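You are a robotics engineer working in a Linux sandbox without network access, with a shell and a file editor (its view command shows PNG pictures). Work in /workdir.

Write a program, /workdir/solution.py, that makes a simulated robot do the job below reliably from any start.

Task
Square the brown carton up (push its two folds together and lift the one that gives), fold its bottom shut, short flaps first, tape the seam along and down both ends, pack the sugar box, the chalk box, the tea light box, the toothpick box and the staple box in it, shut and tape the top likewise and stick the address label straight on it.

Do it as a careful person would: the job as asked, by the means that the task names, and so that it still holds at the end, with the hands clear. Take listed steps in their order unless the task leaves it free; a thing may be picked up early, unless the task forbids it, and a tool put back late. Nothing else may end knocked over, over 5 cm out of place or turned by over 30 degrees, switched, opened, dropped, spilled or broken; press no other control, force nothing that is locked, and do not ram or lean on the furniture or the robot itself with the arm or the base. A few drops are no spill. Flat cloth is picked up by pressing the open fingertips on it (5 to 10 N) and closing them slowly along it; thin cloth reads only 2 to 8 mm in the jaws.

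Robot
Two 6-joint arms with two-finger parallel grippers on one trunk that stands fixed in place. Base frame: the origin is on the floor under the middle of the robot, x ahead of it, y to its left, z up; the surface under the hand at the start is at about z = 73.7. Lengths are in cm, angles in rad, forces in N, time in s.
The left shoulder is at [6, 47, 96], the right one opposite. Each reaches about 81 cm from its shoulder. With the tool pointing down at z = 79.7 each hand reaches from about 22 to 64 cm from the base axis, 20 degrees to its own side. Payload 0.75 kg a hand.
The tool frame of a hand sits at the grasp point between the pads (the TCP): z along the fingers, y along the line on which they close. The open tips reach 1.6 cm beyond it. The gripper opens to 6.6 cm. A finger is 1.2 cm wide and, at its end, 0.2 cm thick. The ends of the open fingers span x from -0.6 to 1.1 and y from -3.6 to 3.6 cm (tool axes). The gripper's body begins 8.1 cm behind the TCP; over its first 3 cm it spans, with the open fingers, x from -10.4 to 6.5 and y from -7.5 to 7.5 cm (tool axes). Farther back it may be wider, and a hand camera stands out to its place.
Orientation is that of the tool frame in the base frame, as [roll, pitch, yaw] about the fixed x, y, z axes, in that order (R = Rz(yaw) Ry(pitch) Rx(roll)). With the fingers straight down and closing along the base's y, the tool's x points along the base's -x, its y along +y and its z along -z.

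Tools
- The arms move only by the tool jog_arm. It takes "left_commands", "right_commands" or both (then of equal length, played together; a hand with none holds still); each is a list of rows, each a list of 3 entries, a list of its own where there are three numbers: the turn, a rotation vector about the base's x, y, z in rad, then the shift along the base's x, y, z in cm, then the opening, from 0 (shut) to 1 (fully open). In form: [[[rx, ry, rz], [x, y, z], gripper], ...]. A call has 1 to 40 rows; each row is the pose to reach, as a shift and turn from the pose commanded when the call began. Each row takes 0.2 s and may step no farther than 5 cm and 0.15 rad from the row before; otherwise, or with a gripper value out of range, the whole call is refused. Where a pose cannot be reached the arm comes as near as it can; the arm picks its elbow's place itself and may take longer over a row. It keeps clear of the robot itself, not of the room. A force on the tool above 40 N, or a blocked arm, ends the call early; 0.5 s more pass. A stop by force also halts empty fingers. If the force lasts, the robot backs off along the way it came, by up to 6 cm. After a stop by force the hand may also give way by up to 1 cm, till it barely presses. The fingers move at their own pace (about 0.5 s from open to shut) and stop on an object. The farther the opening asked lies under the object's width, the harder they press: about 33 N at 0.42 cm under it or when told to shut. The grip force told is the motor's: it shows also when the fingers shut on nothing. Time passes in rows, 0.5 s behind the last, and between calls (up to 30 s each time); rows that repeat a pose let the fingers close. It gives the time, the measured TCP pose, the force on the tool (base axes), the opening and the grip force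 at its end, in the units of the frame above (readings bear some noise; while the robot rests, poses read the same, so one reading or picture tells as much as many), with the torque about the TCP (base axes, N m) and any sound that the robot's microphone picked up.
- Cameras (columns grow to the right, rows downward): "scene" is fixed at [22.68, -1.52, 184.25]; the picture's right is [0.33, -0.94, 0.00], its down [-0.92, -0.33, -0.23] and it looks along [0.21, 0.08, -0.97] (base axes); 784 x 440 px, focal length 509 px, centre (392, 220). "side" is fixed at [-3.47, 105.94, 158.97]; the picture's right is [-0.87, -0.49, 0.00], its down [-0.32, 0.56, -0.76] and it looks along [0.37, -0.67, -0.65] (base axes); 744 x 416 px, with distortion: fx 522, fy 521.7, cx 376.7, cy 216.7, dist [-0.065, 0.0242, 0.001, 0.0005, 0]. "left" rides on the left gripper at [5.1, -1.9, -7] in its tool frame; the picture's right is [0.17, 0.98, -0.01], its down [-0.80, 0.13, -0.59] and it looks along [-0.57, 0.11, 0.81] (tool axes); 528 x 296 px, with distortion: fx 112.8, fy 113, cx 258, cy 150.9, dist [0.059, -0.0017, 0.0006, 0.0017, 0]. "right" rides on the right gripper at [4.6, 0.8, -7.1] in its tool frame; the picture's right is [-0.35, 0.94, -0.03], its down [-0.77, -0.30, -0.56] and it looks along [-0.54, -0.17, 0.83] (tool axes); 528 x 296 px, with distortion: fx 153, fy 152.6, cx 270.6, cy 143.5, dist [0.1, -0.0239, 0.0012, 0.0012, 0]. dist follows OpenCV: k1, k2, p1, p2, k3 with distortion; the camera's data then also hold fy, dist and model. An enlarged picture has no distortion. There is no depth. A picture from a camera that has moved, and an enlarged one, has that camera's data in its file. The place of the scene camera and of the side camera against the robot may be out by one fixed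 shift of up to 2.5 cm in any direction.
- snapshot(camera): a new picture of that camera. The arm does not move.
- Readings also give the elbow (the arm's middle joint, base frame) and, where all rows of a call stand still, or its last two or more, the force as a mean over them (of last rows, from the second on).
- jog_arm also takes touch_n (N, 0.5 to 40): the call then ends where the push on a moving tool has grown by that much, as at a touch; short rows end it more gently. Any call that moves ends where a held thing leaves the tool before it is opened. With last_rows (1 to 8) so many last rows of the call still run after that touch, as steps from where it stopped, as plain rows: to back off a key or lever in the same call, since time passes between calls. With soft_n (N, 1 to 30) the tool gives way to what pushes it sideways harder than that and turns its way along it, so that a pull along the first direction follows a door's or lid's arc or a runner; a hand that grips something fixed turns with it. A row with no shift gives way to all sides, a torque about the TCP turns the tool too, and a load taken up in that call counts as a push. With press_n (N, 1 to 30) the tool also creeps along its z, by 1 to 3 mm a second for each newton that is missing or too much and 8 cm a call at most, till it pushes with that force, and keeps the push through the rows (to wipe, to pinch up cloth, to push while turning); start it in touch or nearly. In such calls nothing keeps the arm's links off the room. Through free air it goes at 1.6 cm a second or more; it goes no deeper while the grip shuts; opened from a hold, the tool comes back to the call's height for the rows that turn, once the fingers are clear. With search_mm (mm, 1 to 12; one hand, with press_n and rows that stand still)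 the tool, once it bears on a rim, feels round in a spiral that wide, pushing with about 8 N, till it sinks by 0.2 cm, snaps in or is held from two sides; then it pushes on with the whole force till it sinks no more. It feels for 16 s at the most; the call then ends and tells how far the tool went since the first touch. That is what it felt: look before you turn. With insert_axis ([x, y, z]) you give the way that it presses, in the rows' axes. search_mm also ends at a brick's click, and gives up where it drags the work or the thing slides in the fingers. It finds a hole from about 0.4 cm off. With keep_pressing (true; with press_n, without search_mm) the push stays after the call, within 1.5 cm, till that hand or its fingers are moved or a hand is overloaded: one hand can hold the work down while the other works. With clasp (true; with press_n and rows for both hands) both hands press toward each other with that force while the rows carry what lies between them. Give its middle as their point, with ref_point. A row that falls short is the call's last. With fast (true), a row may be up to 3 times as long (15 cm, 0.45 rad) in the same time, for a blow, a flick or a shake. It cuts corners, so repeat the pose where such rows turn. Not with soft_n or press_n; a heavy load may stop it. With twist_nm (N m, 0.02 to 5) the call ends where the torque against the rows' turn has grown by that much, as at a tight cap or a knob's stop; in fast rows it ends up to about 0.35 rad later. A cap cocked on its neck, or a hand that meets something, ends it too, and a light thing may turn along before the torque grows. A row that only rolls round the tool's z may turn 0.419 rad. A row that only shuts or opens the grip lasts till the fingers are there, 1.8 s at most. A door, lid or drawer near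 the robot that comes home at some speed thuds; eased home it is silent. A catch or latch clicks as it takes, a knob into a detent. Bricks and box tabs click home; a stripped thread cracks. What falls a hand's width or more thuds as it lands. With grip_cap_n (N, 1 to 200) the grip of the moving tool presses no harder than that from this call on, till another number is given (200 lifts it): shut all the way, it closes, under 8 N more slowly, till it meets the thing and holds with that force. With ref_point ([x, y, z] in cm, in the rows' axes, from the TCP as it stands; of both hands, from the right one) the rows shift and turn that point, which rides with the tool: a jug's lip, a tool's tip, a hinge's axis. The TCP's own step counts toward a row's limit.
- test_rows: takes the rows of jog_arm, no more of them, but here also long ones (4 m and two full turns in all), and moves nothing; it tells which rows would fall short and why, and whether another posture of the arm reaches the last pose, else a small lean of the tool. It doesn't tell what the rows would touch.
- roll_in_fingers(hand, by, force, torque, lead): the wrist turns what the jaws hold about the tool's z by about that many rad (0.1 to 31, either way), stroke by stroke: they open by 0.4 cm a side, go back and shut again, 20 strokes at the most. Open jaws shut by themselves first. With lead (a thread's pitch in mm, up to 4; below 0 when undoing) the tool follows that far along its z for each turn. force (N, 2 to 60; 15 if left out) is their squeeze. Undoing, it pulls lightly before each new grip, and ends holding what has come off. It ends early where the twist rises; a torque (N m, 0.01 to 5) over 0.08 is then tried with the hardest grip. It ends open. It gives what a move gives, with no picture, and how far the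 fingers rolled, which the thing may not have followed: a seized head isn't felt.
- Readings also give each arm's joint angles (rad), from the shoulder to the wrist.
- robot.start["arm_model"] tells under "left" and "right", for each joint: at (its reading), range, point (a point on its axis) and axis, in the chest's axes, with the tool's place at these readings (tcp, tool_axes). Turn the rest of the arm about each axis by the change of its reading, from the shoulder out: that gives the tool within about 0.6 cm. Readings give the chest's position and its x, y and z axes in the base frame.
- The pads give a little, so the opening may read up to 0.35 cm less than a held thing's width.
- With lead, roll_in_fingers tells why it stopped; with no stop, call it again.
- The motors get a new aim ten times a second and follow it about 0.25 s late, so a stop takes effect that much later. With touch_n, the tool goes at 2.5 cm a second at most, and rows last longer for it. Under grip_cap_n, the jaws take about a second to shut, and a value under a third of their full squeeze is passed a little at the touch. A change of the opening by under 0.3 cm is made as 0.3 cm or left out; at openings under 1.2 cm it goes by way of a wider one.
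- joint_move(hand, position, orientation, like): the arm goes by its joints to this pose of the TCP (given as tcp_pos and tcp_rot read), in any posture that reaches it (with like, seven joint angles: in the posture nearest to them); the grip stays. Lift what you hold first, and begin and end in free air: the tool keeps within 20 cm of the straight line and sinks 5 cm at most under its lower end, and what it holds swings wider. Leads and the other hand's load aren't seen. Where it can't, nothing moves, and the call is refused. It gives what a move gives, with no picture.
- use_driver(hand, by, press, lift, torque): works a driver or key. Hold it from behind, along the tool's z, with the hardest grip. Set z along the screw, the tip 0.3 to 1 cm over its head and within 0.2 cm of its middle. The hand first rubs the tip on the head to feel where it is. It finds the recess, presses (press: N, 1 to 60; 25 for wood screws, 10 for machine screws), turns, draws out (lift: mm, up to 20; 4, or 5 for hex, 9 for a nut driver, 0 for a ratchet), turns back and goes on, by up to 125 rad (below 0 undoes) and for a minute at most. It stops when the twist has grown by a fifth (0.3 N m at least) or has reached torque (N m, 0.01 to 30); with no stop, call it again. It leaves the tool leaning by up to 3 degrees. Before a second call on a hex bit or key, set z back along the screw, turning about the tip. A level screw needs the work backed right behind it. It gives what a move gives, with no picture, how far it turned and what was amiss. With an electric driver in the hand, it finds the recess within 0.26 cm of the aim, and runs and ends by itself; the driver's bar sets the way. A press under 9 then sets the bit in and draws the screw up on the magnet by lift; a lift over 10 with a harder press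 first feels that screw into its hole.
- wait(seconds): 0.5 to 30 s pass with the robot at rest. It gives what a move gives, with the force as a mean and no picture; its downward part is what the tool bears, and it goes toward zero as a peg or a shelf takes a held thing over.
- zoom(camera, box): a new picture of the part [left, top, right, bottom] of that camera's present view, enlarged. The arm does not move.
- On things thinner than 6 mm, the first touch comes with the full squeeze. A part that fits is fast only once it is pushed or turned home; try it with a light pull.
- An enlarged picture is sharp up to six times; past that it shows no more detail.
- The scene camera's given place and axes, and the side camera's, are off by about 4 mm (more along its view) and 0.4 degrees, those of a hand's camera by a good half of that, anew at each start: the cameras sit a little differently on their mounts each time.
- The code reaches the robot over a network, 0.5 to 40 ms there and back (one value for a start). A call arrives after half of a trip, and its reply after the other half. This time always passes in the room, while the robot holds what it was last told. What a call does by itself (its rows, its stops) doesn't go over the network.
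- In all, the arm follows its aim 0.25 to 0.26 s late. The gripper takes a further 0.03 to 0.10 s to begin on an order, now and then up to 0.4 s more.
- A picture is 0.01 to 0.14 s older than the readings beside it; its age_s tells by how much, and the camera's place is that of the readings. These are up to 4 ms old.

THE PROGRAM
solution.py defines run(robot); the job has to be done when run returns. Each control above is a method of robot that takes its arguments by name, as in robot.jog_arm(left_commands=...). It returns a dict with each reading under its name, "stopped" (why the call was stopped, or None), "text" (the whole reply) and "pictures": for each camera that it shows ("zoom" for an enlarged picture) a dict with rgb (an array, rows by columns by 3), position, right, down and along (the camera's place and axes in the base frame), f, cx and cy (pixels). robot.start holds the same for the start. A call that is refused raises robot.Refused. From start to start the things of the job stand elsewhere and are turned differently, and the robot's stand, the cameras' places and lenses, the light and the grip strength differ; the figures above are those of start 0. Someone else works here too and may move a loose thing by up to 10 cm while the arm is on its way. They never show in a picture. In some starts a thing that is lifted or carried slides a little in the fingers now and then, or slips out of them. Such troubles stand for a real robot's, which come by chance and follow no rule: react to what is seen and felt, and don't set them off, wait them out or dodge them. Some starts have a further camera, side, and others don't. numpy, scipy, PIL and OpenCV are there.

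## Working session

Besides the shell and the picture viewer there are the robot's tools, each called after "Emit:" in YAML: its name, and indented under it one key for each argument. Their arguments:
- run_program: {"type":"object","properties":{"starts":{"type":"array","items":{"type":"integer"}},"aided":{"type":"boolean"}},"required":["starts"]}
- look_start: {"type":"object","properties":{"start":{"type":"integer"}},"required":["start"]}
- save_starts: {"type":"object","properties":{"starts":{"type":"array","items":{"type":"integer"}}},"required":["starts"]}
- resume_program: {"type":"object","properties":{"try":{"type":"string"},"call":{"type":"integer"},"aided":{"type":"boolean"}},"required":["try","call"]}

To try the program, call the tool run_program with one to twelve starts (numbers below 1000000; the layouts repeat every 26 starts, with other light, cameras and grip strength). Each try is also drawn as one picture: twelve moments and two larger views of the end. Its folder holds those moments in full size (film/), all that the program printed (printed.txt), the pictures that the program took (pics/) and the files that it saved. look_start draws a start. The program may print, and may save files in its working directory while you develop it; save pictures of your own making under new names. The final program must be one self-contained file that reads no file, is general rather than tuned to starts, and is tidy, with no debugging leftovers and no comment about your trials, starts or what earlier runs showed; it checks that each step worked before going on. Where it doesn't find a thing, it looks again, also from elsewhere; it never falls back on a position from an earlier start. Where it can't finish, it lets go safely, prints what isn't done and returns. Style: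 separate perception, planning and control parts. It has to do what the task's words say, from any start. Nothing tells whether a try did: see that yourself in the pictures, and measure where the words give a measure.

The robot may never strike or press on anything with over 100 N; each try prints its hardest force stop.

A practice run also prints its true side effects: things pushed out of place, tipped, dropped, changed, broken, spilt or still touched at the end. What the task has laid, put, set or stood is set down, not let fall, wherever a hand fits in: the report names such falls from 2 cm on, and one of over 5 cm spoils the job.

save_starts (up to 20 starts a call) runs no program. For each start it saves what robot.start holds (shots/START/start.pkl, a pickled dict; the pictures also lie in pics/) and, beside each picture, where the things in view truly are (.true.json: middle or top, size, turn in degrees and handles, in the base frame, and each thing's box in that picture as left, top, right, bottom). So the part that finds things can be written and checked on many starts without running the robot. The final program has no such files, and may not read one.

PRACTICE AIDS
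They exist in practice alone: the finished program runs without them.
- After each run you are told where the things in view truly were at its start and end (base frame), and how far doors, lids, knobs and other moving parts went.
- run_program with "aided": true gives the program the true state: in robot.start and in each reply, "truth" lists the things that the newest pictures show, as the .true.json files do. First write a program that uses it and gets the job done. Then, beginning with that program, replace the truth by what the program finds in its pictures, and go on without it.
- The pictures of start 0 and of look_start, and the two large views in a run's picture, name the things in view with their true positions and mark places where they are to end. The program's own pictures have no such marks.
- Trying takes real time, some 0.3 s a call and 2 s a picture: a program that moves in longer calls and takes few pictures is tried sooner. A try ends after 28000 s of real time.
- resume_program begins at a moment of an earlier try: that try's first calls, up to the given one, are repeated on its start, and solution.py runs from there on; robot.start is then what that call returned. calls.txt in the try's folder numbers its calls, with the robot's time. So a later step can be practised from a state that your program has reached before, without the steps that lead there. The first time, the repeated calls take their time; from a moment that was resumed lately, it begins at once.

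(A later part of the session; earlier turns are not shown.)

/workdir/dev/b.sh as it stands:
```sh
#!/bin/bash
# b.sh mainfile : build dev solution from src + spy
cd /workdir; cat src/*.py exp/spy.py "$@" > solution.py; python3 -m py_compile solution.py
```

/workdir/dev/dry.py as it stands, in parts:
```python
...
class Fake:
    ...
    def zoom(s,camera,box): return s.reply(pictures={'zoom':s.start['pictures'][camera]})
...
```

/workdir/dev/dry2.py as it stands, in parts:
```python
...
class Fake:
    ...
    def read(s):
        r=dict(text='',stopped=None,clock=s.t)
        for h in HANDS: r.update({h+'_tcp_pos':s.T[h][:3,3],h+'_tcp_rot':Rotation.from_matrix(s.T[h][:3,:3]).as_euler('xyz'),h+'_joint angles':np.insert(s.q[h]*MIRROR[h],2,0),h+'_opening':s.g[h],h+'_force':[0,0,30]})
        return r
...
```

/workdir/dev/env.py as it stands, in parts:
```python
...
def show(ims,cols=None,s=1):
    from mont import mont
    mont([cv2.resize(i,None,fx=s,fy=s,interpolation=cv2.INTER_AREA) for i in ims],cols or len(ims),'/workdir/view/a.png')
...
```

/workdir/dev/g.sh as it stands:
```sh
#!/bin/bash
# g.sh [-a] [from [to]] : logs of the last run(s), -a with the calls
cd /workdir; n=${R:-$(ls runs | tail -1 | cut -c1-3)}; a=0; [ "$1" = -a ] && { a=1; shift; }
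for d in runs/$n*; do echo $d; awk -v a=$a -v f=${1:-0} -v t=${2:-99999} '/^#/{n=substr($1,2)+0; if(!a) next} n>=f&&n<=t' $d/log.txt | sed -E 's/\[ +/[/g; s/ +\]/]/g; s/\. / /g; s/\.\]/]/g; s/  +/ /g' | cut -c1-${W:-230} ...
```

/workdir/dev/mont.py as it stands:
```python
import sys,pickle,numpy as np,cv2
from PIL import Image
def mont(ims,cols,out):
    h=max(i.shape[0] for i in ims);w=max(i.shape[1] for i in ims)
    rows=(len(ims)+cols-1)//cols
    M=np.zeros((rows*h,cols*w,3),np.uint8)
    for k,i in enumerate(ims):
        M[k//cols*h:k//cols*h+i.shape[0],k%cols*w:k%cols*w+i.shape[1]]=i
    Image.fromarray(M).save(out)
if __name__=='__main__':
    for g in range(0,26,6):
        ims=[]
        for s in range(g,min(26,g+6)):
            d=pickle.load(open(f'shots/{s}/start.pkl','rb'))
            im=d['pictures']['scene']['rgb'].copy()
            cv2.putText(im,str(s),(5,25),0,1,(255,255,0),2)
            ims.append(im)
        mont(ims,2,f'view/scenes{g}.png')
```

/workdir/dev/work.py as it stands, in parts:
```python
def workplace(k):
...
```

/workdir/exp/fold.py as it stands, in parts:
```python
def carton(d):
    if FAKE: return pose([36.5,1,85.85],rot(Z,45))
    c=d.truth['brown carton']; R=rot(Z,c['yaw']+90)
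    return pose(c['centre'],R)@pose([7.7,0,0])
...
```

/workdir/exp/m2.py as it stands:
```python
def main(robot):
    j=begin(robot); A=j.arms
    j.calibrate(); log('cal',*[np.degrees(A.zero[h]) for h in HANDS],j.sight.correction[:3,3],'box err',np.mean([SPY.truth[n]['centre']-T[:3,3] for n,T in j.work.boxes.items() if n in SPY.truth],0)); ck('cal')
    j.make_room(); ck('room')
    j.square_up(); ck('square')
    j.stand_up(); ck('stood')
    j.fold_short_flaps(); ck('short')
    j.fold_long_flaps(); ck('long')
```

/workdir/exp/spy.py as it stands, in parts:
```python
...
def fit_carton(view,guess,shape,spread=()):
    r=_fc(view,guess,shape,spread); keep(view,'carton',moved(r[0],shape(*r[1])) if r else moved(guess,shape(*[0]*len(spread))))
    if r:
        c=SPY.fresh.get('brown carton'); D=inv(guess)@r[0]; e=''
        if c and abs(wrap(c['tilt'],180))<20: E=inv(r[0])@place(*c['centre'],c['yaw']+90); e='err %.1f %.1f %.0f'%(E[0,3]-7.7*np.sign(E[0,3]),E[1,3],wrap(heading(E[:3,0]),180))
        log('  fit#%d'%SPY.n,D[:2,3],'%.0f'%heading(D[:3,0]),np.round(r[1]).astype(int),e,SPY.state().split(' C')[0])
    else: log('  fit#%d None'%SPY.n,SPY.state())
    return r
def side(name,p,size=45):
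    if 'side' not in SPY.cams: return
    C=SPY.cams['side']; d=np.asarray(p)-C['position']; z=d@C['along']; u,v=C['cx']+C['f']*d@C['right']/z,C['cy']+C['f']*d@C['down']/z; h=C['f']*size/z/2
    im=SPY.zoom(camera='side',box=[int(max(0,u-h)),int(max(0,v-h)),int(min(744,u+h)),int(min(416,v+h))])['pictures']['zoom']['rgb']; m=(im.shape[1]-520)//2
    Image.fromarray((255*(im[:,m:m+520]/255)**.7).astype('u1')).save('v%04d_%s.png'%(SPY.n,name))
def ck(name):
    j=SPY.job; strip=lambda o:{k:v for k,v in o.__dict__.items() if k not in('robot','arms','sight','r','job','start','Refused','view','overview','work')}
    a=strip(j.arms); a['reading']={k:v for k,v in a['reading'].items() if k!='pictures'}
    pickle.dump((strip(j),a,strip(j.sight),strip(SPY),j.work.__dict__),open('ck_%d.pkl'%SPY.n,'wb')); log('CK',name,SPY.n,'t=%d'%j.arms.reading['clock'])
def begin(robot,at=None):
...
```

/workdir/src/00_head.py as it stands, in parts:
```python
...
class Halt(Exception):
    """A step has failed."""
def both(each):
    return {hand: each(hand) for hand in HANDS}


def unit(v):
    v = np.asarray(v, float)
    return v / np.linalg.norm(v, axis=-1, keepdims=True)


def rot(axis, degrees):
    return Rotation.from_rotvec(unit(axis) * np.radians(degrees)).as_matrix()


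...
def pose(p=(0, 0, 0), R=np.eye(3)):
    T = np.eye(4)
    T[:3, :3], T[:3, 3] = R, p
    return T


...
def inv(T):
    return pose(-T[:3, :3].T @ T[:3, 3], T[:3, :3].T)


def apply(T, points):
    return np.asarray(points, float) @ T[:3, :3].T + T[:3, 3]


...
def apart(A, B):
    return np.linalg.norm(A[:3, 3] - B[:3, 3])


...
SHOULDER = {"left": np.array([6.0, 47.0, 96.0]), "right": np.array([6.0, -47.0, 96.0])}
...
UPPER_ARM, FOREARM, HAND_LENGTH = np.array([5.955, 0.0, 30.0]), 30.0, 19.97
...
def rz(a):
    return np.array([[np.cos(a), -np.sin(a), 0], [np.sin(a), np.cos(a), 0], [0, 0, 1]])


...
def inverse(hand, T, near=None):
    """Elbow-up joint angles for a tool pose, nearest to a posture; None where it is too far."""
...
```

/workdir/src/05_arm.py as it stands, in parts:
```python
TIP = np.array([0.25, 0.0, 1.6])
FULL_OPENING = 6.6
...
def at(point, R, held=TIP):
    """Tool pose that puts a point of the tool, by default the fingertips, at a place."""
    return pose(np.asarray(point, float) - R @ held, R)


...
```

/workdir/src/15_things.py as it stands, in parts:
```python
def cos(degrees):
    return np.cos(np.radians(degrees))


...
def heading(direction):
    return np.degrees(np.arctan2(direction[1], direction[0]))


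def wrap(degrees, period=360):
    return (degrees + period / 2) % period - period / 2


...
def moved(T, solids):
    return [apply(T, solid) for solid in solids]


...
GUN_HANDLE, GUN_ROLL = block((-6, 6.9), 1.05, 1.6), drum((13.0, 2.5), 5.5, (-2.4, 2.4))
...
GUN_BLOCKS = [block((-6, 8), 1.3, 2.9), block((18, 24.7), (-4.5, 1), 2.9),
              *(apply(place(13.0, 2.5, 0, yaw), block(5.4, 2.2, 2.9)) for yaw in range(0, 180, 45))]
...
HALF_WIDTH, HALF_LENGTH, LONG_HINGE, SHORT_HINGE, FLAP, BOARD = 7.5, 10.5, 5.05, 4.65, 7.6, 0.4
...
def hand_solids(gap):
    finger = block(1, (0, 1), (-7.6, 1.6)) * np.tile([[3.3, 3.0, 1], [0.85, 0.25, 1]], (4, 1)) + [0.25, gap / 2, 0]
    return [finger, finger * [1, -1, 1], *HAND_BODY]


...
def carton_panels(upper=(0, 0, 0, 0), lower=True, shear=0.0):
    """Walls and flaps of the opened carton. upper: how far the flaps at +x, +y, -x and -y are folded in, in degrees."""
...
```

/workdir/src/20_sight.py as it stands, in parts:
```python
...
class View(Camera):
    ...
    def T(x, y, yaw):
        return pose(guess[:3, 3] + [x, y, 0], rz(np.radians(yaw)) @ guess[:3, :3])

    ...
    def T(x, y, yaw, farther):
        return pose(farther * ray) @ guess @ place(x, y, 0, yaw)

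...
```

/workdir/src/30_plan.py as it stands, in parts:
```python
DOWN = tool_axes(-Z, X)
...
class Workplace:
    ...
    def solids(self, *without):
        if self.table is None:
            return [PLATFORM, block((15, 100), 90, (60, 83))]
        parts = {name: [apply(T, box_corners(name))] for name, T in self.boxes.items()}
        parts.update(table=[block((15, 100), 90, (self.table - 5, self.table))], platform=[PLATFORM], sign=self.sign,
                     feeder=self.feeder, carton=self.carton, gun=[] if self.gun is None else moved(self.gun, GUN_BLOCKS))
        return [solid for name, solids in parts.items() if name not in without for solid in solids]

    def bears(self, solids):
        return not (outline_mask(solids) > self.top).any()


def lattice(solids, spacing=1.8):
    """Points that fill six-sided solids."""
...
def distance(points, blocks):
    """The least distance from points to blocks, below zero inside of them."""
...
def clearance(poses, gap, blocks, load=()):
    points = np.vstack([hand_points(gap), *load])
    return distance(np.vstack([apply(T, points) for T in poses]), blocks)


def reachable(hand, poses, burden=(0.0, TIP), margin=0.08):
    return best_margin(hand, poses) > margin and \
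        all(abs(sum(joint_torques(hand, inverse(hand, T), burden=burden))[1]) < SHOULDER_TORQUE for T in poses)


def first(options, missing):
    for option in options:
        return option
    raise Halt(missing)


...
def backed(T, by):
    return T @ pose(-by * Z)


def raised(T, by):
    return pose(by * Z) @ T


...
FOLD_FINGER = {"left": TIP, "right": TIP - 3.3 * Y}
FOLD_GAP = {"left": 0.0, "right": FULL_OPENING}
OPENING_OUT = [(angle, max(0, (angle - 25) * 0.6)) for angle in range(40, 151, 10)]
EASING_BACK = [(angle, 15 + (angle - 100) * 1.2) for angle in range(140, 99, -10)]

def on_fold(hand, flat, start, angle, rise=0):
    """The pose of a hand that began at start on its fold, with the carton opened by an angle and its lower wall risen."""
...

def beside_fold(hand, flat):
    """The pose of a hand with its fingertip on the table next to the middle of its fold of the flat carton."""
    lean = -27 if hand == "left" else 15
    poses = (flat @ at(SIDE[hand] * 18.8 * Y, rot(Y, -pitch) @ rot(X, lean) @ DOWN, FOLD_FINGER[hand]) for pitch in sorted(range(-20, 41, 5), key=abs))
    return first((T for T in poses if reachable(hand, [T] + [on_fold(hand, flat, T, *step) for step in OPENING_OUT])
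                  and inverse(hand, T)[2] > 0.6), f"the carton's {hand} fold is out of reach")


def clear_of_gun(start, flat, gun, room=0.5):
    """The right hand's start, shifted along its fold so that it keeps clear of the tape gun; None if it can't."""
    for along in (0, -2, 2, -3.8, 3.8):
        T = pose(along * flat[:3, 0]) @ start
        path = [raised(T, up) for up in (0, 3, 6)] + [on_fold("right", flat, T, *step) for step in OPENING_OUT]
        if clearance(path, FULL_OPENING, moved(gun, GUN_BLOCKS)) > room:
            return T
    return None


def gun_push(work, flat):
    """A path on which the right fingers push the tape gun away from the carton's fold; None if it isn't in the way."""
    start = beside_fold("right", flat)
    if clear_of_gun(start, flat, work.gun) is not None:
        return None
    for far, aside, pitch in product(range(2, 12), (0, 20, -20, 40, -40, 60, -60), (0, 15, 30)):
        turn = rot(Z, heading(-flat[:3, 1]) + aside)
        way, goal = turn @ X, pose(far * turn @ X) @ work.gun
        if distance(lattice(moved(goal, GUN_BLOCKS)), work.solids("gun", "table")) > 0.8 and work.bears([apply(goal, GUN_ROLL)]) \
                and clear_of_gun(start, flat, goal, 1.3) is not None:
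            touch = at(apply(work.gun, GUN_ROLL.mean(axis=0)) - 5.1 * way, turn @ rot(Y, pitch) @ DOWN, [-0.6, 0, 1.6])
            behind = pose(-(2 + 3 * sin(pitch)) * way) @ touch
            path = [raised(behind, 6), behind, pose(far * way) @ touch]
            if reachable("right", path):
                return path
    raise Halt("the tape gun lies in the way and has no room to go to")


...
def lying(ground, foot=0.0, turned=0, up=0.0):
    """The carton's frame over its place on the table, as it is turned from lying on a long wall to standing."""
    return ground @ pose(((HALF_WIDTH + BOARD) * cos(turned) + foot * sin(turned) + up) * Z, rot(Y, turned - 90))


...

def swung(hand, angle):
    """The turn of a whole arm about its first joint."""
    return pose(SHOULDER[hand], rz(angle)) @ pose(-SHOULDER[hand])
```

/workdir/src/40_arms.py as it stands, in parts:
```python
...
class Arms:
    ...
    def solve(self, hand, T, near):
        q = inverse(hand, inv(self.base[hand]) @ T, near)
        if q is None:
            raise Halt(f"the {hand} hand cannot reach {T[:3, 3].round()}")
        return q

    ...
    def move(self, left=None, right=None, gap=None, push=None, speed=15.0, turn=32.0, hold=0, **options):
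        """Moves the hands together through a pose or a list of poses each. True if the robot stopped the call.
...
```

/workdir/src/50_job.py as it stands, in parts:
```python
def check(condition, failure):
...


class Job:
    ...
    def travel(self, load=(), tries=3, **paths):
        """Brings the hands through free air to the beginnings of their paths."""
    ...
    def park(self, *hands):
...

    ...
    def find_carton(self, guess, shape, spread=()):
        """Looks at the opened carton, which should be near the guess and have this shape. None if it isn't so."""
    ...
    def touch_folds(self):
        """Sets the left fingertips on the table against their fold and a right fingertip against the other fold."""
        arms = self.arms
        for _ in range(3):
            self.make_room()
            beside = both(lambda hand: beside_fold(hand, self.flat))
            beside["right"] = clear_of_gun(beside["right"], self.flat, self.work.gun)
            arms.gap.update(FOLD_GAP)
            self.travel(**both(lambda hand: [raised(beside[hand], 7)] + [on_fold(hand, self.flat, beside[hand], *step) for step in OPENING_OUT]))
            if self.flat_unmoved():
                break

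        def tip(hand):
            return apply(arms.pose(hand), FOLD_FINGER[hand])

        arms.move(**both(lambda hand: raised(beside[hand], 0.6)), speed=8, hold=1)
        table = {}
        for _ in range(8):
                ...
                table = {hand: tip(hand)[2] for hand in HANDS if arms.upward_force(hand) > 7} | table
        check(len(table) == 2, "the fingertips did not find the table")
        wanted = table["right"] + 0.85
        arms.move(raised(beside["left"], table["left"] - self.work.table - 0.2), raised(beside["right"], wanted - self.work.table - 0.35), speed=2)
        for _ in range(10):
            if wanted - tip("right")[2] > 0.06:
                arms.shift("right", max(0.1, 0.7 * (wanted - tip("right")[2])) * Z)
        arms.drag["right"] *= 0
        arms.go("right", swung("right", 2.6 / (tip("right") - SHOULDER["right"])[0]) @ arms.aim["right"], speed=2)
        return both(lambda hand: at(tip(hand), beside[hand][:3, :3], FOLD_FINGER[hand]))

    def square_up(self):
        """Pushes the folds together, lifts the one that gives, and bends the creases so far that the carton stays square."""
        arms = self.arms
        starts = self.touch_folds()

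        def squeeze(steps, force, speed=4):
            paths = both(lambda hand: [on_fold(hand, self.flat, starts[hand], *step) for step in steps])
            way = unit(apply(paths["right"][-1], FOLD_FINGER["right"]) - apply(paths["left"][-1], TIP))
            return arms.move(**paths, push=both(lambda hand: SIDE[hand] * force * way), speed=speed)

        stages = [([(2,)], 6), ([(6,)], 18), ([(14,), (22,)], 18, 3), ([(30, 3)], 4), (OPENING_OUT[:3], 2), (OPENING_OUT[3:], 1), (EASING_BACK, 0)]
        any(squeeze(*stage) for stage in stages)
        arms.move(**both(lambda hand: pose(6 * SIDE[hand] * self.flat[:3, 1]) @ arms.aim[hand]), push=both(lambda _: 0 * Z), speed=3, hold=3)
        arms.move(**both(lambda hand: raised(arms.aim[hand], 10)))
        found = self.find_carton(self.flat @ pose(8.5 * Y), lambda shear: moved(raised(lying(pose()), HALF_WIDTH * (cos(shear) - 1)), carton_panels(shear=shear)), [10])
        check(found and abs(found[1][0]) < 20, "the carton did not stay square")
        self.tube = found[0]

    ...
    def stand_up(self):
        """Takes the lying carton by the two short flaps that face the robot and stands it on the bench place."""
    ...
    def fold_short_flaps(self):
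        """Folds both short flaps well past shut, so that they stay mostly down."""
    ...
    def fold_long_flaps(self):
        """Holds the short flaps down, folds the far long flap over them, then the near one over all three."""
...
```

```bash
cd /workdir && cat dev/work.py dev/env.py dev/dry2.py
```

```text
def workplace(k):
    f='/tmp/wp%d.pkl'%k
    if os.path.exists(f): d,F=pickle.load(open(f,'rb')); w=Workplace(); w.__dict__.update(d); return w,F
    t=truth(k); i=t['brown carton inside']; F=place(*apply(place(*i['top'],i['yaw']),[7.5,4.45,-7.85]),i['yaw']+90); w=Workplace(); w.table=z=F[2,3]
    w.boxes={n:place(*t[n]['centre'],t[n]['yaw']) for n in BOXES}; w.carton=[apply(F,FLAT_CARTON)]
    w.label=place(*t['address label']['centre'],t['address label']['yaw']+90); w.feeder=[apply(w.label,FEEDER)]
    v=View(loadpic(glob.glob('/workdir/shots/%d/pics/*scene.png'%k)[0]))
    w.top=outline_mask([PLAN[(cv2.morphologyEx((v.plan(v.colour['table']*(v.light>.85),z)>.5).astype('u1'),cv2.MORPH_OPEN,np.ones((15,15)))>0)&(PLAN[...,0]>21)]]); w.sign=find_sign(v,z,w.top>outline_mask([apply(T,box_corners(n)*1.8) for n,T in w.boxes.items()]))
    g=t.get('red tape gun'); w.gun=place(*g['handles'][0],g['yaw']) if g else find_gun(v,z)
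    if w.gun is None: print('(no gun %d)'%k); w.gun=F@place(-5,-33,2.9,0)
    pickle.dump((w.__dict__,F),open(f,'wb')); return w,F
import os,sys,glob,pickle,json
sys.path.insert(0,'/workdir/dev'); import geo
from layouts import truth
from PIL import Image
for f in sorted(glob.glob('/workdir/src/*.py')): exec(compile(open(f).read(),f,'exec'))
np.set_printoptions(precision=2,suppress=True,linewidth=200)
G=globals()
def Hrel(rel,al=3): return inv(pose([al,0,0.3],tool_axes([cos(rel),0,-sin(rel)],-X)))
def loadpic(f):
    p=json.load(open(f[:-4]+'.json')); p['rgb']=np.array(Image.open(f).convert('RGB')); return p
def show(ims,cols=None,s=1):
    from mont import mont
    mont([cv2.resize(i,None,fx=s,fy=s,interpolation=cv2.INTER_AREA) for i in ims],cols or len(ims),'/workdir/view/a.png')
def draw(v,solids,im=None,col=(0,255,0)):
    im=(255*(v.rgb/255)**.75).astype('u1') if im is None else im
    for s in solids: cv2.polylines(im,[cv2.convexHull(np.round(v.project(s)*16).astype(np.int32))],True,col,1,cv2.LINE_AA,4)
    return im
"""dry2.py 'j.step();...' k... : runs job steps on a fake robot"""
exec(open('/workdir/dev/env.py').read()); exec(open('/workdir/dev/work.py').read())
import traceback,types
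class Fake:
    Refused=Exception
    def __init__(s):
        s.T=both(parked); s.q=both(lambda h:inverse(h,s.T[h])); s.g=both(lambda h:6.6); s.n=0; s.t=0; s.warn={}; s.start=s.read()
    def read(s):
        r=dict(text='',stopped=None,clock=s.t)
        for h in HANDS: r.update({h+'_tcp_pos':s.T[h][:3,3],h+'_tcp_rot':Rotation.from_matrix(s.T[h][:3,:3]).as_euler('xyz'),h+'_joint angles':np.insert(s.q[h]*MIRROR[h],2,0),h+'_opening':s.g[h],h+'_force':[0,0,30]})
        return r
    def joint_move(s,hand,position,orientation,like): s.T[hand]=pose(position,Rotation.from_euler('xyz',orientation).as_matrix()); return s.read()
    def wait(s,seconds): s.t+=seconds; return s.read()
    def jog_arm(s,**k):
        s.n+=1; who=[f.name for f in traceback.extract_stack() if '50_' in f.filename and f.name not in('travel','<lambda>','<genexpr>')][-1:]
        for h in HANDS:
            O=s.T[h]
            for r,p,g in k.get(h+'_commands',[]):
                T=pose(O[:3,3]+p,Rotation.from_rotvec(r).as_matrix()@O[:3,:3]); assert travel_time(s.T[h],T,5,8.59)<=1,('row too long',s.q[h],inverse(h,T,s.q[h]))
                q=inverse(h,T,s.q[h]); m=np.minimum(q-JOINT_LOW,JOINT_HIGH-q)
                if m.min()<0.02: s.warn[(*who,h[0],'j%d'%m.argmin())]=round(m.min(),2)
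                if np.abs(q-s.q[h]).max()>0.5: s.warn[(*who,h[0],'jump')]=1
                c=distance(lattice(arm_solids(h,q,6.6*g)[:-2],3),[PLATFORM]+j.work.sign+j.work.feeder)
                if c<0.8: s.warn[(*who,h[0],'hit')]=min(round(c,1),s.warn.get((*who,h[0],'hit'),9))
                s.T[h],s.q[h],s.g[h]=T,q,g*6.6
        s.t+=0.5+0.2*max(len(k.get(h+'_commands',[])) for h in HANDS); return s.read()
class NoSight:
    def __init__(s,*a): pass
    def __getattr__(s,n): return lambda *a,**k:s
Sight=NoSight; check=lambda *a:None
fit_carton=lambda v,g,shape,sp:(g,[0]*len(sp)); fit_arm=lambda *a:(np.zeros(6),pose(),pose()); find_box=lambda v,n,*a:j.work.boxes[n]
Job.flat_unmoved=lambda s:True; Job.holds_box=lambda *a:True; Job.survey=lambda s:s.park()
_r,_g=raking,gun_push
def raking(w,n): p=_r(w,n); w.boxes[n]=p[2]@inv(p[1])@w.boxes[n]; return p
def gun_push(w,F):
    p=_g(w,F)
    if p: d=p[2][:3,3]-p[1][:3,3]; w.gun=pose(d-2*unit(d))@w.gun
    return p
if os.path.exists('/workdir/dev/dry_more.py'): exec(open('/workdir/dev/dry_more.py').read())
for k in map(int,sys.argv[2:]):
    r=Fake(); j=Job(r); j.work,j.flat=workplace(k); j.gun_home=j.work.gun
    try: exec(sys.argv[1])
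    except Exception: print('FAIL',[(f.name,f.lineno) for f in traceback.extract_tb(sys.exc_info()[2])][2:8],traceback.format_exc().strip().split("\n")[-1])
    print(k,r.n,'calls %ds'%r.t,*['%s=%s'%('/'.join(a),b) for a,b in r.warn.items()])
```

```bash
cd /workdir && python3 - <<'E'
import re
p='src/30_plan.py'; s=open(p).read()
a=s.index('def beside_fold'); b=s.index('def gun_push')
s=s[:a]+'''def beside_fold(hand, flat):
    """The pose of a hand with its fingertip on the table at its fold of the flat carton."""
    lean, y = (-27, 18.8) if hand == "left" else (15, -17.2)
    poses = (flat @ at(y * Y, rot(Y, -pitch) @ rot(X, lean) @ DOWN, FOLD_FINGER[hand]) for pitch in sorted(range(-20, 41, 5), key=abs))
    return first((T for T in poses if reachable(hand, [T] + [on_fold(hand, flat, T, *step) for step in OPENING_OUT])
                  and inverse(hand, T)[2] > 0.6), f"the carton's {hand} fold is out of reach")


def swung(hand, T, by, held=TIP):
    """A pose turned about the arm's first joint alone, which keeps its height, till a point of the tool has gone so far that way."""
    angle = by @ by / (np.cross(Z, apply(T, held) - SHOULDER[hand]) @ by)
    return pose(SHOULDER[hand], rz(angle)) @ pose(-SHOULDER[hand]) @ T


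def off_fold(flat, start):
    return swung("right", start, -1.7 * flat[:3, 1], FOLD_FINGER["right"])


def clear_of_gun(flat, gun, room=0.5):
    """The flat carton's frame, shifted along the folds to where the right hand keeps clear of the tape gun; None if it can't."""
    for along in (0, -1.6, 1.6, -3.2, 3.2):
        shifted = flat @ pose(along * X)
        start = beside_fold("right", shifted)
        path = [raised(off_fold(flat, start), up) for up in (0, 3, 6)] + [start] + [on_fold("right", flat, start, *step) for step in OPENING_OUT]
        if clearance(path, FULL_OPENING, moved(gun, GUN_BLOCKS)) > room:
            return shifted
    return None


'''+s[b:]
s=s.replace('''    start = beside_fold("right", flat)
    if clear_of_gun(start, flat, work.gun) is not None:''','''    if clear_of_gun(flat, work.gun) is not None:''').replace('clear_of_gun(start, flat, goal, 1.3)','clear_of_gun(flat, goal, 1.3)')
s=s[:s.index('\n\ndef swung(hand, angle)')]
open(p,'w').write(s)
p='src/50_job.py'; s=open(p).read()
s=s.replace('''            beside = both(lambda hand: beside_fold(hand, self.flat))
            beside["right"] = clear_of_gun(beside["right"], self.flat, self.work.gun)
            arms.gap.update(FOLD_GAP)
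            self.travel(**both(lambda hand: [raised(beside[hand], 7)] + [on_fold(hand, self.flat, beside[hand], *step) for step in OPENING_OUT]))
''','''            starts = both(lambda hand: beside_fold(hand, clear_of_gun(self.flat, self.work.gun)))
            beside = dict(starts, right=off_fold(self.flat, starts["right"]))
            arms.gap.update(FOLD_GAP)
            self.travel(**both(lambda hand: [raised(beside[hand], 7)] + [on_fold(hand, self.flat, starts[hand], *step) for step in OPENING_OUT]))
''')
s=s.replace('''swung("right", 2.6 / (tip("right") - SHOULDER["right"])[0]) @ arms.aim["right"]''','''starts["right"] @ inv(beside["right"]) @ arms.aim["right"]''')
open(p,'w').write(s)
E
cat > /tmp/t.py <<'E'
exec(open('/workdir/dev/env.py').read()); exec(open('/workdir/dev/work.py').read())
for k in range(26):
    w,F=workplace(k)
    try:
        S=clear_of_gun(F,w.gun); st=beside_fold('right',F); o=inv(F)@off_fold(F,st)
        p=None if S is not None else gun_push(w,F)
        print(k,'%.0f'%heading(F[:3,0]),'al',None if S is None else round((inv(F)@S)[0,3],1),'sw %.1f'%(apply(o,FOLD_FINGER['right'])[0]), '' if p is None else 'push %.0f'%(apart(p[1],p[2])-2),end=' | ')
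    except Halt as e: print(k,e)
E
python3 /tmp/t.py
```

```text
0 15 al 0.0 sw 0.8  | 1 -8 al None sw 1.9 push 3 | 2 12 al None sw 0.7 push 4 | 3 the tape gun lies in the way and has no room to go to
4 -10 al 1.6 sw 1.9  | 5 11 al 0.0 sw 0.6  | 6 -1 al 0.0 sw 1.4  | 7 -3 al None sw 1.4 push 6 | 8 -5 al 0.0 sw 2.6  | 9 3 al 0.0 sw 0.9  | 10 12 al 0.0 sw 0.8  | 11 -7 al -1.6 sw 1.9  | 12 11 al -1.6 sw 0.8  | 13 -2 al None sw 1.3 push 4 | 14 -13 al -1.6 sw 2.5  | 15 5 al 0.0 sw 0.9  | 16 -10 al 0.0 sw 2.3  | 17 10 al 0.0 sw 0.6  | 18 -14 al None sw 3.2 push 6 | 19 12 al None sw 1.0 push 3 | 20 -8 al 0.0 sw 1.5  | 21 -21 al None sw 1.3 push 4 | 22 14 al None sw 0.7 push 6 | 23 21 al 0.0 sw 0.5  | 24 5 al 0.0 sw 1.0  | 25 4 al None sw 1.4 push 2 | 
```

```bash
cd /workdir && cat > /tmp/t.py <<'E'
exec(open('/workdir/dev/env.py').read()); exec(open('/workdir/dev/work.py').read())
import matplotlib
E
cat > dev/top.py <<'E'
def topview(groups,box=(5,85,-80,75),s=5):
    im=np.full((int((box[1]-box[0])*s),int((box[3]-box[2])*s),3),255,'u1')
    cols=[(0,0,0),(255,0,0),(0,150,0),(0,0,255),(200,120,0),(160,0,160),(0,160,160)]
    for i,g in enumerate(groups):
        for b in g:
            p=np.c_[(box[3]-b[:,1])*s,(box[1]-b[:,0])*s]
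            cv2.polylines(im,[cv2.convexHull(np.round(p*16).astype(np.int32))],True,cols[i%7],1,cv2.LINE_AA,4)
    return im
E
cat > /tmp/t.py <<'E'
exec(open('/workdir/dev/env.py').read()); exec(open('/workdir/dev/work.py').read()); exec(open('/workdir/dev/top.py').read())
w,F=workplace(3); st=beside_fold('right',F)
show([topview([w.solids('table','gun'),moved(w.gun,GUN_BLOCKS),moved(off_fold(F,st),hand_solids(6.6))],(10,80,-70,30),6)])
for al in (0,-1.6,1.6,-3.2,3.2):
    start=beside_fold('right',F@pose(al*X)); print(al,[round(clearance([T],6.6,moved(w.gun,GUN_BLOCKS)),1) for T in [raised(off_fold(F,start),u) for u in (0,3,6)]+[start]+[on_fold("right", F, start, *step) for step in OPENING_OUT[::3]]])
E
python3 /tmp/t.py
```

```text
0 [np.float64(-1.7), np.float64(-0.9), np.float64(0.1), np.float64(-0.8), np.float64(3.4), np.float64(5.8), np.float64(5.8), np.float64(4.6)]
-1.6 [np.float64(-1.6), np.float64(-0.5), np.float64(0.4), np.float64(-0.7), np.float64(3.6), np.float64(5.9), np.float64(6.0), np.float64(4.7)]
1.6 [np.float64(-1.8), np.float64(-1.0), np.float64(-0.1), np.float64(-1.0), np.float64(3.2), np.float64(5.6), np.float64(5.6), np.float64(4.6)]
-3.2 [np.float64(-1.2), np.float64(-0.1), np.float64(1.3), np.float64(-0.4), np.float64(4.2), np.float64(6.1), np.float64(6.0), np.float64(4.7)]
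3.2 [np.float64(-1.9), np.float64(-1.0), np.float64(-0.1), np.float64(-1.2), np.float64(3.2), np.float64(5.4), np.float64(5.4), np.float64(4.4)]
```

View /workdir/view/a.png

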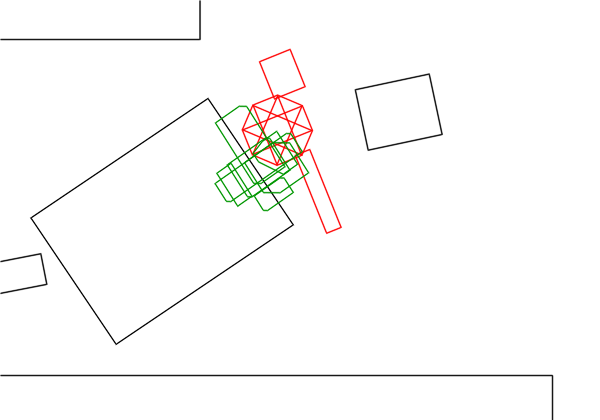

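```bash
cd /workdir && python3 - <<'E'
p='src/30_plan.py'; s=open(p).read()
a=s.index('    for far, aside, pitch in product(range(2, 12)'); b=s.index('    raise Halt("the tape gun lies in the way')
s=s[:a]+'''    roll = apply(work.gun, GUN_ROLL.mean(axis=0))
    for far, aside in product(range(2, 12), (0, 20, -20, 40, -40, 60, -60)):
        turn = rot(Z, heading(-flat[:3, 1]) + aside)
        way, goal = turn @ X, pose(far * turn @ X) @ work.gun
        if distance(lattice(moved(goal, GUN_BLOCKS)), work.solids("gun", "table")) > 0.8 and work.bears([apply(goal, GUN_ROLL)]) \\
                and clear_of_gun(flat, goal, 1.3) is not None:
            for lean in (0, 15, 30):
                touch = at(roll - 5.1 * way, rot(np.cross(roll - SHOULDER["right"], Z), lean) @ turn @ DOWN, [-0.6, 0, 1.6])
                behind = pose(-2.5 * way) @ touch
                path = [raised(behind, 6), behind, pose(far * way) @ touch]
                if reachable("right", path):
                    return path
'''+s[b:]
open(p,'w').write(s)
E
python3 dev/dry2.py 'j.square_up();j.stand_up();j.fold_short_flaps();j.fold_long_flaps()' 1 2 3 7 13 18 19 21 22 25 2>&1 | cut -c1-250
```

```text
1 67 calls 187s
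2 66 calls 190s
FAIL [('square_up', 227), ('move', 108), ('play', 113), ('<genexpr>', 113), ('commands', 67), ('solve', 45)] Halt: the right hand cannot reach [ 48.  -3. 105.]
3 25 calls 72s
7 66 calls 186s
13 66 calls 185s
18 76 calls 205s
19 66 calls 192s
21 93 calls 247s set_box_aside/l/jump=1
22 57 calls 171s
25 74 calls 198s
```

```bash
cd /workdir && python3 - <<'E'
p='src/50_job.py'; s=open(p).read()
a=s.index('        arms.move(**both(lambda hand: raised(arms.aim[hand], 10)))'); b=s.index('        check(found and abs(found[1][0]) < 20')
s=s[:a]+'''        arms.move(**both(lambda hand: backed(arms.aim[hand], 3)))

        def tube(shear):
            return moved(raised(lying(pose()), HALF_WIDTH * (cos(shear) - 1)), carton_panels(shear=shear))

        self.work.carton = moved(self.flat @ pose(8.5 * Y), tube(0))
        self.park()
        found = self.find_carton(self.flat @ pose(8.5 * Y), tube, [10])
'''+s[b:]
open(p,'w').write(s)
p='exp/spy.py'; s=open(p).read()
s=s.replace("if c and abs(wrap(c['tilt'],180))<20: E=","if c and SPY.job.carton is not None: E=")
open(p,'w').write(s)
E
python3 dev/dry2.py 'j.square_up();j.stand_up();j.fold_short_flaps();j.fold_long_flaps()' $(seq 0 25) 2>&1 | grep -v -E '^[0-9]+ [0-9]+ calls [0-9]+s$' | cut -c1-250; dev/b.sh exp/m2.py
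```

```text
8 64 calls 182s grip_flaps/l/hit=0.5
FAIL [('square_up', 225), ('<genexpr>', 225), ('squeeze', 222), ('move', 108), ('play', 113), ('<genexpr>', 113)] Halt: the right hand cannot reach [51.  3. 96.]
21 95 calls 258s set_box_aside/l/jump=1
```

```bash
cd /workdir && sed -i 's/if reachable(hand, \[T\] + \[on_fold(hand, flat, T, \*step) for step in OPENING_OUT\])/if reachable(hand, [T] + [on_fold(hand, flat, T, *step) for step in OPENING_OUT + EASING_BACK])/' src/30_plan.py && python3 dev/dry2.py 'j.square_up();j.stand_up();j.fold_short_flaps();j.fold_long_flaps()' $(seq 0 25) 2>&1 | grep -v -E '^[0-9]+ [0-9]+ calls [0-9]+s$' | cut -c1-250; dev/b.sh exp/m2.py
```

```text
8 64 calls 182s grip_flaps/l/hit=0.5
FAIL [('square_up', 225), ('<genexpr>', 225), ('squeeze', 222), ('move', 108), ('play', 113), ('<genexpr>', 113)] Halt: the right hand cannot reach [50.  5. 95.]
21 95 calls 258s set_box_aside/l/jump=1
```

```bash
cd /workdir && python3 - <<'E'
p='src/40_arms.py'; s=open(p).read()
s=s.replace('''        q = inverse(hand, inv(self.base[hand]) @ T, near)
        if q is None:
            raise Halt(f"the {hand} hand cannot reach {T[:3, 3].round()}")
''','''        """The joint angles for a pose, or for the nearest one if it is a little too far."""
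        own = inv(self.base[hand]) @ T
        span = apply(own, -HAND_LENGTH * Z) - SHOULDER[hand]
        q = inverse(hand, pose(-np.clip(np.linalg.norm(span) - 60.2, 0, 2) * unit(span)) @ own, near)
        if q is None:
            raise Halt(f"the {hand} hand cannot reach {T[:3, 3].round()}")
''')
open(p,'w').write(s)
E
python3 dev/dry2.py 'j.square_up();j.stand_up();j.fold_short_flaps();j.fold_long_flaps()' 21 2>&1 | cut -c1-250; dev/b.sh exp/m2.py
```

```text
21 95 calls 258s set_box_aside/l/jump=1
```

Emit:
run_program:
  starts: [18]
  aided: true

```text
start 18: the program ran to its end; ended at 243 s after 121 calls; force stops 0; side effects: none; picture: runs/079_start18/film.png
truly, at the start (base frame, cm): brown carton middle [46.1, 15.1, 74.1], turned -104.0 degrees; sugar box middle [58.1, 31.8, 75.7], turned 43.0 degrees; brown carton inside top [41.8, 16.2, 81.8], turned -104.0 degrees; chalk box middle [65.6, 15.1, 75.0], turned 61.0 degrees; tea light box middle [50.9, 48.5, 75.6], turned -110.0 degrees; toothpick box middle [45.1, 36.9, 75.6], turned 15.0 degrees; staple box middle [64.5, 41.4, 75.2], turned -37.0 degrees; address label middle [41.4, -36.5, 81.4], turned -104.0 degrees; brown carton back bottom flap middle [33.9, 2.7, 75.0], turned to 0.0 degrees (shut 90.0, open 0.0); brown carton back wall middle [42.5, 0.5, 75.0], turned to 178.0 degrees (shut 90.0, open 0.0); red tape gun middle [38.6, -18.1, 76.8], turned 13.0 degrees; brown carton front bottom flap middle [37.5, 17.2, 74.1], turned to 0.0 degrees (shut 90.0, open 0.0); brown carton back top flap middle [51.1, -1.6, 75.0], turned to 0.0 degrees (shut 90.0, open 0.0); brown carton left bottom flap middle [38.6, 20.1, 74.7], turned to 0.0 degrees (shut 90.0,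 open 0.0); brown carton left wall middle [46.9, 18.0, 74.7], turned to 2.0 degrees (shut 90.0, open 0.0); brown carton front top flap middle [54.8, 12.9, 74.1], turned to 0.0 degrees (shut 90.0, open 0.0)
truly, at the end (base frame, cm): brown carton middle [24.3, 89.2, 15.4], turned 163.0 degrees; sugar box middle [46.7, 72.5, 75.7], turned 46.0 degrees; brown carton inside top [23.0, 85.0, 7.7], turned 163.0 degrees; chalk box middle [65.6, 15.1, 75.0], turned 61.0 degrees; tea light box middle [50.6, 49.5, 75.6], turned -111.0 degrees; toothpick box middle [41.1, 38.1, 75.6], turned 77.0 degrees; staple box middle [65.9, 46.9, 75.2], turned -56.0 degrees; address label middle [41.4, -36.5, 81.4], turned -104.0 degrees
truly, parts that move: brown carton back bottom flap turns from 90 (shut) to 0 (open) degrees: 0 at the start, 0 to 0 on the way, 0 at the end; brown carton back wall turns from 90 (shut) to 0 (open) degrees: 178 at the start, 45 to 178 on the way, 126.2 at the end; brown carton front bottom flap turns from 90 (shut) to 0 (open) degrees: 0 at the start, 0 to 0 on the way, -0 at the end; brown carton back top flap turns from 90 (shut) to 0 (open) degrees: 0 at the start, 0 to 0 on the way, 0 at the end; brown carton left bottom flap turns from 90 (shut) to 0 (open) degrees: 0 at the start, 0 to 0 on the way, 0 at the end; brown carton left wall turns from 90 (shut) to 0 (open) degrees: 2 at the start, 2 to 135 on the way, 53.8 at the end; brown carton front top flap turns from 90 (shut) to 0 (open) degrees: 0 at the start, 0 to 1.1 on the way, 0.7 at the end; brown carton right bottom flap turns from 90 (shut) to 0 (open) degrees: -0 at the start, -0 to -0 on the way, -0 at the end
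```

```bash
cd /workdir && dev/g.sh -a 99 122 | cut -c1-190
```

```text
runs/079_start18
#99 l [48.4 25.7 81] e [-0.4 -0.4 0] F [-5 2 1] o 0.0 r [43.5 -8.3 82.1] e [-0.3 0.1 0.2] F [-4 -3 1] o 6.6 | lw2 C[46.1 15.1 74.1] -104 0
#101 l [48.5 25.9 74.7] e [-0.2 -0.2 0.1] F [-3 0 3] o 0.0 r [43.5 -8.2 75.6] e [-0.2 0.1 0.1] F [1 1 3] o 6.6 | lw2 C[46.1 15.1 74.1] -104 0
#102 l [48.5 25.9 74.4] e [-0.3 -0.1 0.1] F [-4 0 2] o 0.0 r [43.5 -8.3 75.2] e [-0.3 0.1 0.1] F [0 0 2] o 6.6 | lw2 C[46.1 15.1 74.1] -104 0
#103 l [48.4 25.9 73.9] e [-0.4 -0.1 0] F [-6 1 2] o 0.0 r [43.6 -8.3 74.9] e [-0.2 0.1 0.1] F [1 0 3] o 6.6 | lw2 C[46.1 15.1 74.1] -104 0
#104 l [48.6 25.9 73.8] e [-0.2 -0.2 0.2] F [-7 4 11] o 0.0 r [43.7 -8.3 74.8] e [-0.1 0 0.4] F [-3 -3 8] o 6.6 | lw2 C[46.1 15.1 74.1] -104 0
#105 l [48.6 25.8 73.8] e [-0.2 -0.3 0.2] F [-5 2 6] o 0.0 r [43.5 -8.5 75.2] e [-0.3 -0.1 -0.2] F [2 2 -4] o 6.6 | lw2 C[46.1 15.1 74.1] -104 0
#106 r [43.5 -8.5 75.5] e [-0.3 -0.2 -0.2] F [2 3 -3] o 6.6 | lw2 C[46.1 15.1 74.1] -104 0
#107 r [43.5 -8.4 75.7] e [-0.3 -0 -0] F [4 3 -4] o 6.6 | lw2 C[46.1 15.1 74.1] -104 0
#108 r [41 -6 75.7] e [0 -0.2 -0.1] F [1 1 0] o 6.6 | lw2 C[46.4 15.4 74.1] -106 0
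#109 l [48.6 25.8 73.8] e [0 -0 0.2] F [4 6 2] o 0.0 r [40.9 -6 75.6] e [-0.3 0.1 -0.1] F [5 2 -3] o 6.6 | lw2 C[46.4 15.4 74.1] -106 0
#110 l [48.7 25.6 73.9] e [0 -0.3 0.2] F [8 15 4] o 0.0 r [40.3 -6 76.3] e [-0.9 0 -0.5] F [-1 -12 -3] o 6.6 | lw2 C[46.2 15.3 74.3] -107 1
#111 l [48.6 25.5 73.9] e [-0 -0.3 0.2] F [5 18 4] o 0.0 r [41.2 -5 80.9] e [-0.2 0 0] F [-5 -19 1] o 6.6 | lw22 C[46.4 15.3 74.1] -106 0
#112 l [48.5 25.8 74.7] e [-0.2 -0 -0.1] F [8 1 -6] o 0.0 r [41.4 -4.8 82] e [-0.2 -0.2 -0.3] F [4 2 -3] o 6.6 | lw26 C[46.3 15.4 74.7] -106 2
#113 l [48.4 24.7 81.5] e [0.1 0.2 0.3] F [-3 4 -3] o 0.0 r [42 -4 85.7] e [0.2 -0.5 -0.2] F [6 2 -2] o 6.6 | lw55 C[46.2 14.9 77.9] -106 19
#114 l [47 13.1 94.8] e [2.1 2.4 0.8] F [1 10 2] o 0.0 r [44.3 -0.1 91.1] e [1.3 -1.5 -1] F [-6 -12 -1] o 6.6 | lw135 C[46 10.3 84.7] -119 74
#115 l [48.5 25.3 79.1] e [0.1 0.2 -0] F [6 0 -4] o 0.0 r [44.6 6.8 91.8] e [0.3 0.1 0.6] F [-7 -7 2] o 6.6 | lw95 C[46.7 15.1 76.6] -104 13
#116 l [49.9 30.9 79.2] e [0 -0 0.1] F [-6 0 2] o 0.0 r [43 0.8 90.9] e [0.1 -0.1 -0.3] F [5 6 0] o 6.6 | lw60 C[48.3 20.7 76.5] -103 13
#117 l [50.5 33.1 81.2] e [0.1 0.2 -0.1] F [1 -1 -3] o 0.0 r [42.5 -0.8 93.4] e [0 -0.1 -0.2] F [6 6 -2] o 6.6 | lw54 C[49 23.2 77.5] -103 19
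#118 l [9.9 76.3 105.7] e [-0.1 0.3 -0.3] F [1 6 1] o 0.0 r [9.8 -76 105.9] e [-0.2 -0 -0.1] F [0 -6 1] o 6.6 | C[24.3 89.2 15.4] 163 180
 !118 heard: thud, thud
 fit#119 None | C[24.3 89.2 15.4] 163 180
 fit#121 None | C[24.3 89.2 15.4] 163 180
FAIL [('square_up', 1286), ('check', 1056)] <run_path>.Halt: the carton did not stay square
```

```bash
cd /workdir && dev/g.sh | grep CK; python3 - <<'E'
p='src/30_plan.py'; s=open(p).read()
s=s.replace("OPENING_OUT = [(angle, max(0, (angle - 25) * 0.6)) for angle in range(40, 151, 10)]","OPENING_OUT = [(angle, (angle - 25) * 0.6) for angle in range(38, 139, 10)]")
s=s.replace("EASING_BACK = [(angle, 15 + (angle - 100) * 1.2) for angle in range(140, 99, -10)]","EASING_BACK = [(angle, 15 + (angle - 100) * 1.4) for angle in range(130, 99, -10)]")
open(p,'w').write(s)
p='src/50_job.py'; s=open(p).read()
s=s.replace('''(OPENING_OUT[3:], 1), (EASING_BACK, 0)]
        any(squeeze(*stage) for stage in stages)
''','''(OPENING_OUT[3:], 1)]
        if not any(squeeze(*stage) for stage in stages):
            arms.call("wait", seconds=8)
            squeeze(EASING_BACK, 0)
''')
open(p,'w').write(s)
E
cat >> exp/spy.py <<'E'
def handpic(h,name,box=None):
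    im=SPY.zoom(camera=h,box=box or SPY.job.sight.frames[h])['pictures']['zoom']['rgb']; Image.fromarray((255*(im/255)**.7).astype('u1')).save('v%04d_%s.png'%(SPY.n,name))
E
cat > exp/m3.py <<'E'
def main(robot):
    j=begin(robot,('079',98)); A=j.arms
    _c=A.call
    def call(c,**k):
        _c(c,**k)
        if c=='wait': handpic('left','l',[164,60,364,200]); side('s',A.tip('left'),40)
    A.call=call
    j.square_up(); del A.call; ck('square')
    j.stand_up(); ck('stood')
    j.fold_short_flaps(); ck('short')
    j.fold_long_flaps(); ck('long')
E
```

```text
CK cal 69 t=128
CK room 98 t=188
```

```bash
cd /workdir && dev/b.sh exp/m3.py
```

```text
(no output)
```

Emit:
resume_program:
  try: "079_start18"
  call: 98
  aided: true

```text
start 18: the program ran to its end; ended at 245 s after 26 calls; force stops 0; side effects: none; picture: runs/080_start18/film.png
truly, at the start (base frame, cm): brown carton middle [46.1, 15.1, 74.1], turned -104.0 degrees; sugar box middle [58.1, 31.8, 75.7], turned 43.0 degrees; brown carton inside top [41.8, 16.2, 81.8], turned -104.0 degrees; chalk box middle [65.6, 15.1, 75.0], turned 61.0 degrees; tea light box middle [50.9, 48.5, 75.6], turned -110.0 degrees; toothpick box middle [45.1, 36.9, 75.6], turned 15.0 degrees; staple box middle [64.5, 41.4, 75.2], turned -37.0 degrees; address label middle [41.4, -36.5, 81.4], turned -104.0 degrees; brown carton back bottom flap middle [33.9, 2.7, 75.0], turned to 0.0 degrees (shut 90.0, open 0.0); brown carton back wall middle [42.5, 0.5, 75.0], turned to 178.0 degrees (shut 90.0, open 0.0); red tape gun middle [38.6, -18.1, 76.8], turned 13.0 degrees; brown carton front bottom flap middle [37.5, 17.2, 74.1], turned to 0.0 degrees (shut 90.0, open 0.0); brown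 carton back top flap middle [51.1, -1.6, 75.0], turned to 0.0 degrees (shut 90.0, open 0.0); brown carton left bottom flap middle [38.6, 20.1, 74.7], turned to 0.0 degrees (shut 90.0, open 0.0); brown carton left wall middle [46.9, 18.0, 74.7], turned to 2.0 degrees (shut 90.0, open 0.0); brown carton front top flap middle [54.8, 12.9, 74.1], turned to 0.0 degrees (shut 90.0, open 0.0)
truly, at the end (base frame, cm): brown carton middle [47.9, 23.4, 76.1], turned -106.0 degrees; sugar box middle [57.5, 57.1, 75.7], turned -19.0 degrees; brown carton inside top [43.2, 23.2, 83.6], turned -106.0 degrees; chalk box middle [65.6, 15.1, 75.0], turned 61.0 degrees; tea light box middle [50.9, 48.5, 75.6], turned -110.0 degrees; toothpick box middle [41.3, 36.8, 75.6], turned 74.0 degrees; staple box middle [64.5, 41.4, 75.2], turned -37.0 degrees; address label middle [41.4, -36.5, 81.4], turned -104.0 degrees
truly, parts that move: brown carton back bottom flap turns from 90 (shut) to 0 (open) degrees: 0 at the start, 0 to 0.1 on the way, 0.1 at the end; brown carton back wall turns from 90 (shut) to 0 (open) degrees: 178 at the start, 95 to 178 on the way, 147.3 at the end; brown carton front bottom flap turns from 90 (shut) to 0 (open) degrees: 0 at the start, 0 to 0.1 on the way, 0.1 at the end; brown carton back top flap turns from 90 (shut) to 0 (open) degrees: 0 at the start, -0.1 to 0 on the way, -0.1 at the end; brown carton left bottom flap turns from 90 (shut) to 0 (open) degrees: 0 at the start, 0 to 0.1 on the way, 0.1 at the end; brown carton left wall turns from 90 (shut) to 0 (open) degrees: 2 at the start, 2 to 85 on the way, 32.7 at the end; brown carton front top flap turns from 90 (shut) to 0 (open) degrees: 0 at the start, -0.1 to 0 on the way, -0.1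 at the end; brown carton left top flap turns from 90 (shut) to 0 (open) degrees: 0 at the start, 0 to 0.2 on the way, 0.2 at the end
```

```bash
cd /workdir && dev/g.sh -a 110 118 | cut -c1-190; dev/g.sh 119
```

```text
runs/080_start18
#110 l [48.5 25.4 73.9] e [-0.1 -0.4 0.2] F [7 15 -2] o 0.0 r [40.6 -6.2 76.3] e [-0.6 -0.1 -0.4] F [-1 -12 -5] o 6.6 | lw4 C[46 15.2 74.3] -106 0
#111 l [48.5 25.5 74] e [-0.1 -0.3 0.3] F [7 16 -3] o 0.0 r [41.5 -5.3 80.8] e [-0 -0.1 0] F [-6 -20 2] o 6.6 | lw23 C[46.2 15.2 74.3] -105 1
#112 l [48.4 25.8 74.7] e [-0.2 0 -0.1] F [8 3 -5] o 0.0 r [41.5 -4.9 81.9] e [-0.1 -0.2 -0.4] F [6 1 -2] o 6.6 | lw27 C[46.1 15.4 74.8] -105 2
#113 l [48.4 25 80.9] e [0.1 0.4 0.1] F [1 3 -3] o 0.0 r [41.9 -4 85.4] e [0.1 -0.4 -0.3] F [5 2 -2] o 6.6 | lw52 C[46.3 15.2 78.1] -106 18
#114 l [47 15 93.3] e [1.5 1.9 0.2] F [4 6 -2] o 0.0 r [43.6 -0.4 91.2] e [0.7 -0.9 -0.5] F [-5 -9 1] o 6.6 | lw84 C[47.8 15 98.1] -141 84
#115 | lw85 C[47.7 15 98.1] -142 84
#118 l [48.6 25 79.3] e [0.2 -0 0.2] F [4 -1 -3] o 0.0 r [44.5 6.6 91.2] e [0.1 -0 0.1] F [-6 -6 0] o 6.6 | lw38 C[47.2 20.2 80.6] -106 38
runs/080_start18
 fit#122 [-2.6 4.9] 8 [-4] | 
 fit#124 [-0.6 0.6] -3 [-41] | 
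FAIL [('square_up', 1288), ('check', 1056)] <run_path>.Halt: the carton did not stay square
```

```bash
cd /workdir && python3 dev/v.py c=2 s=0.9 'v*_l' 'v*_s'
```

```text
/workdir/runs/080_start18 2
```

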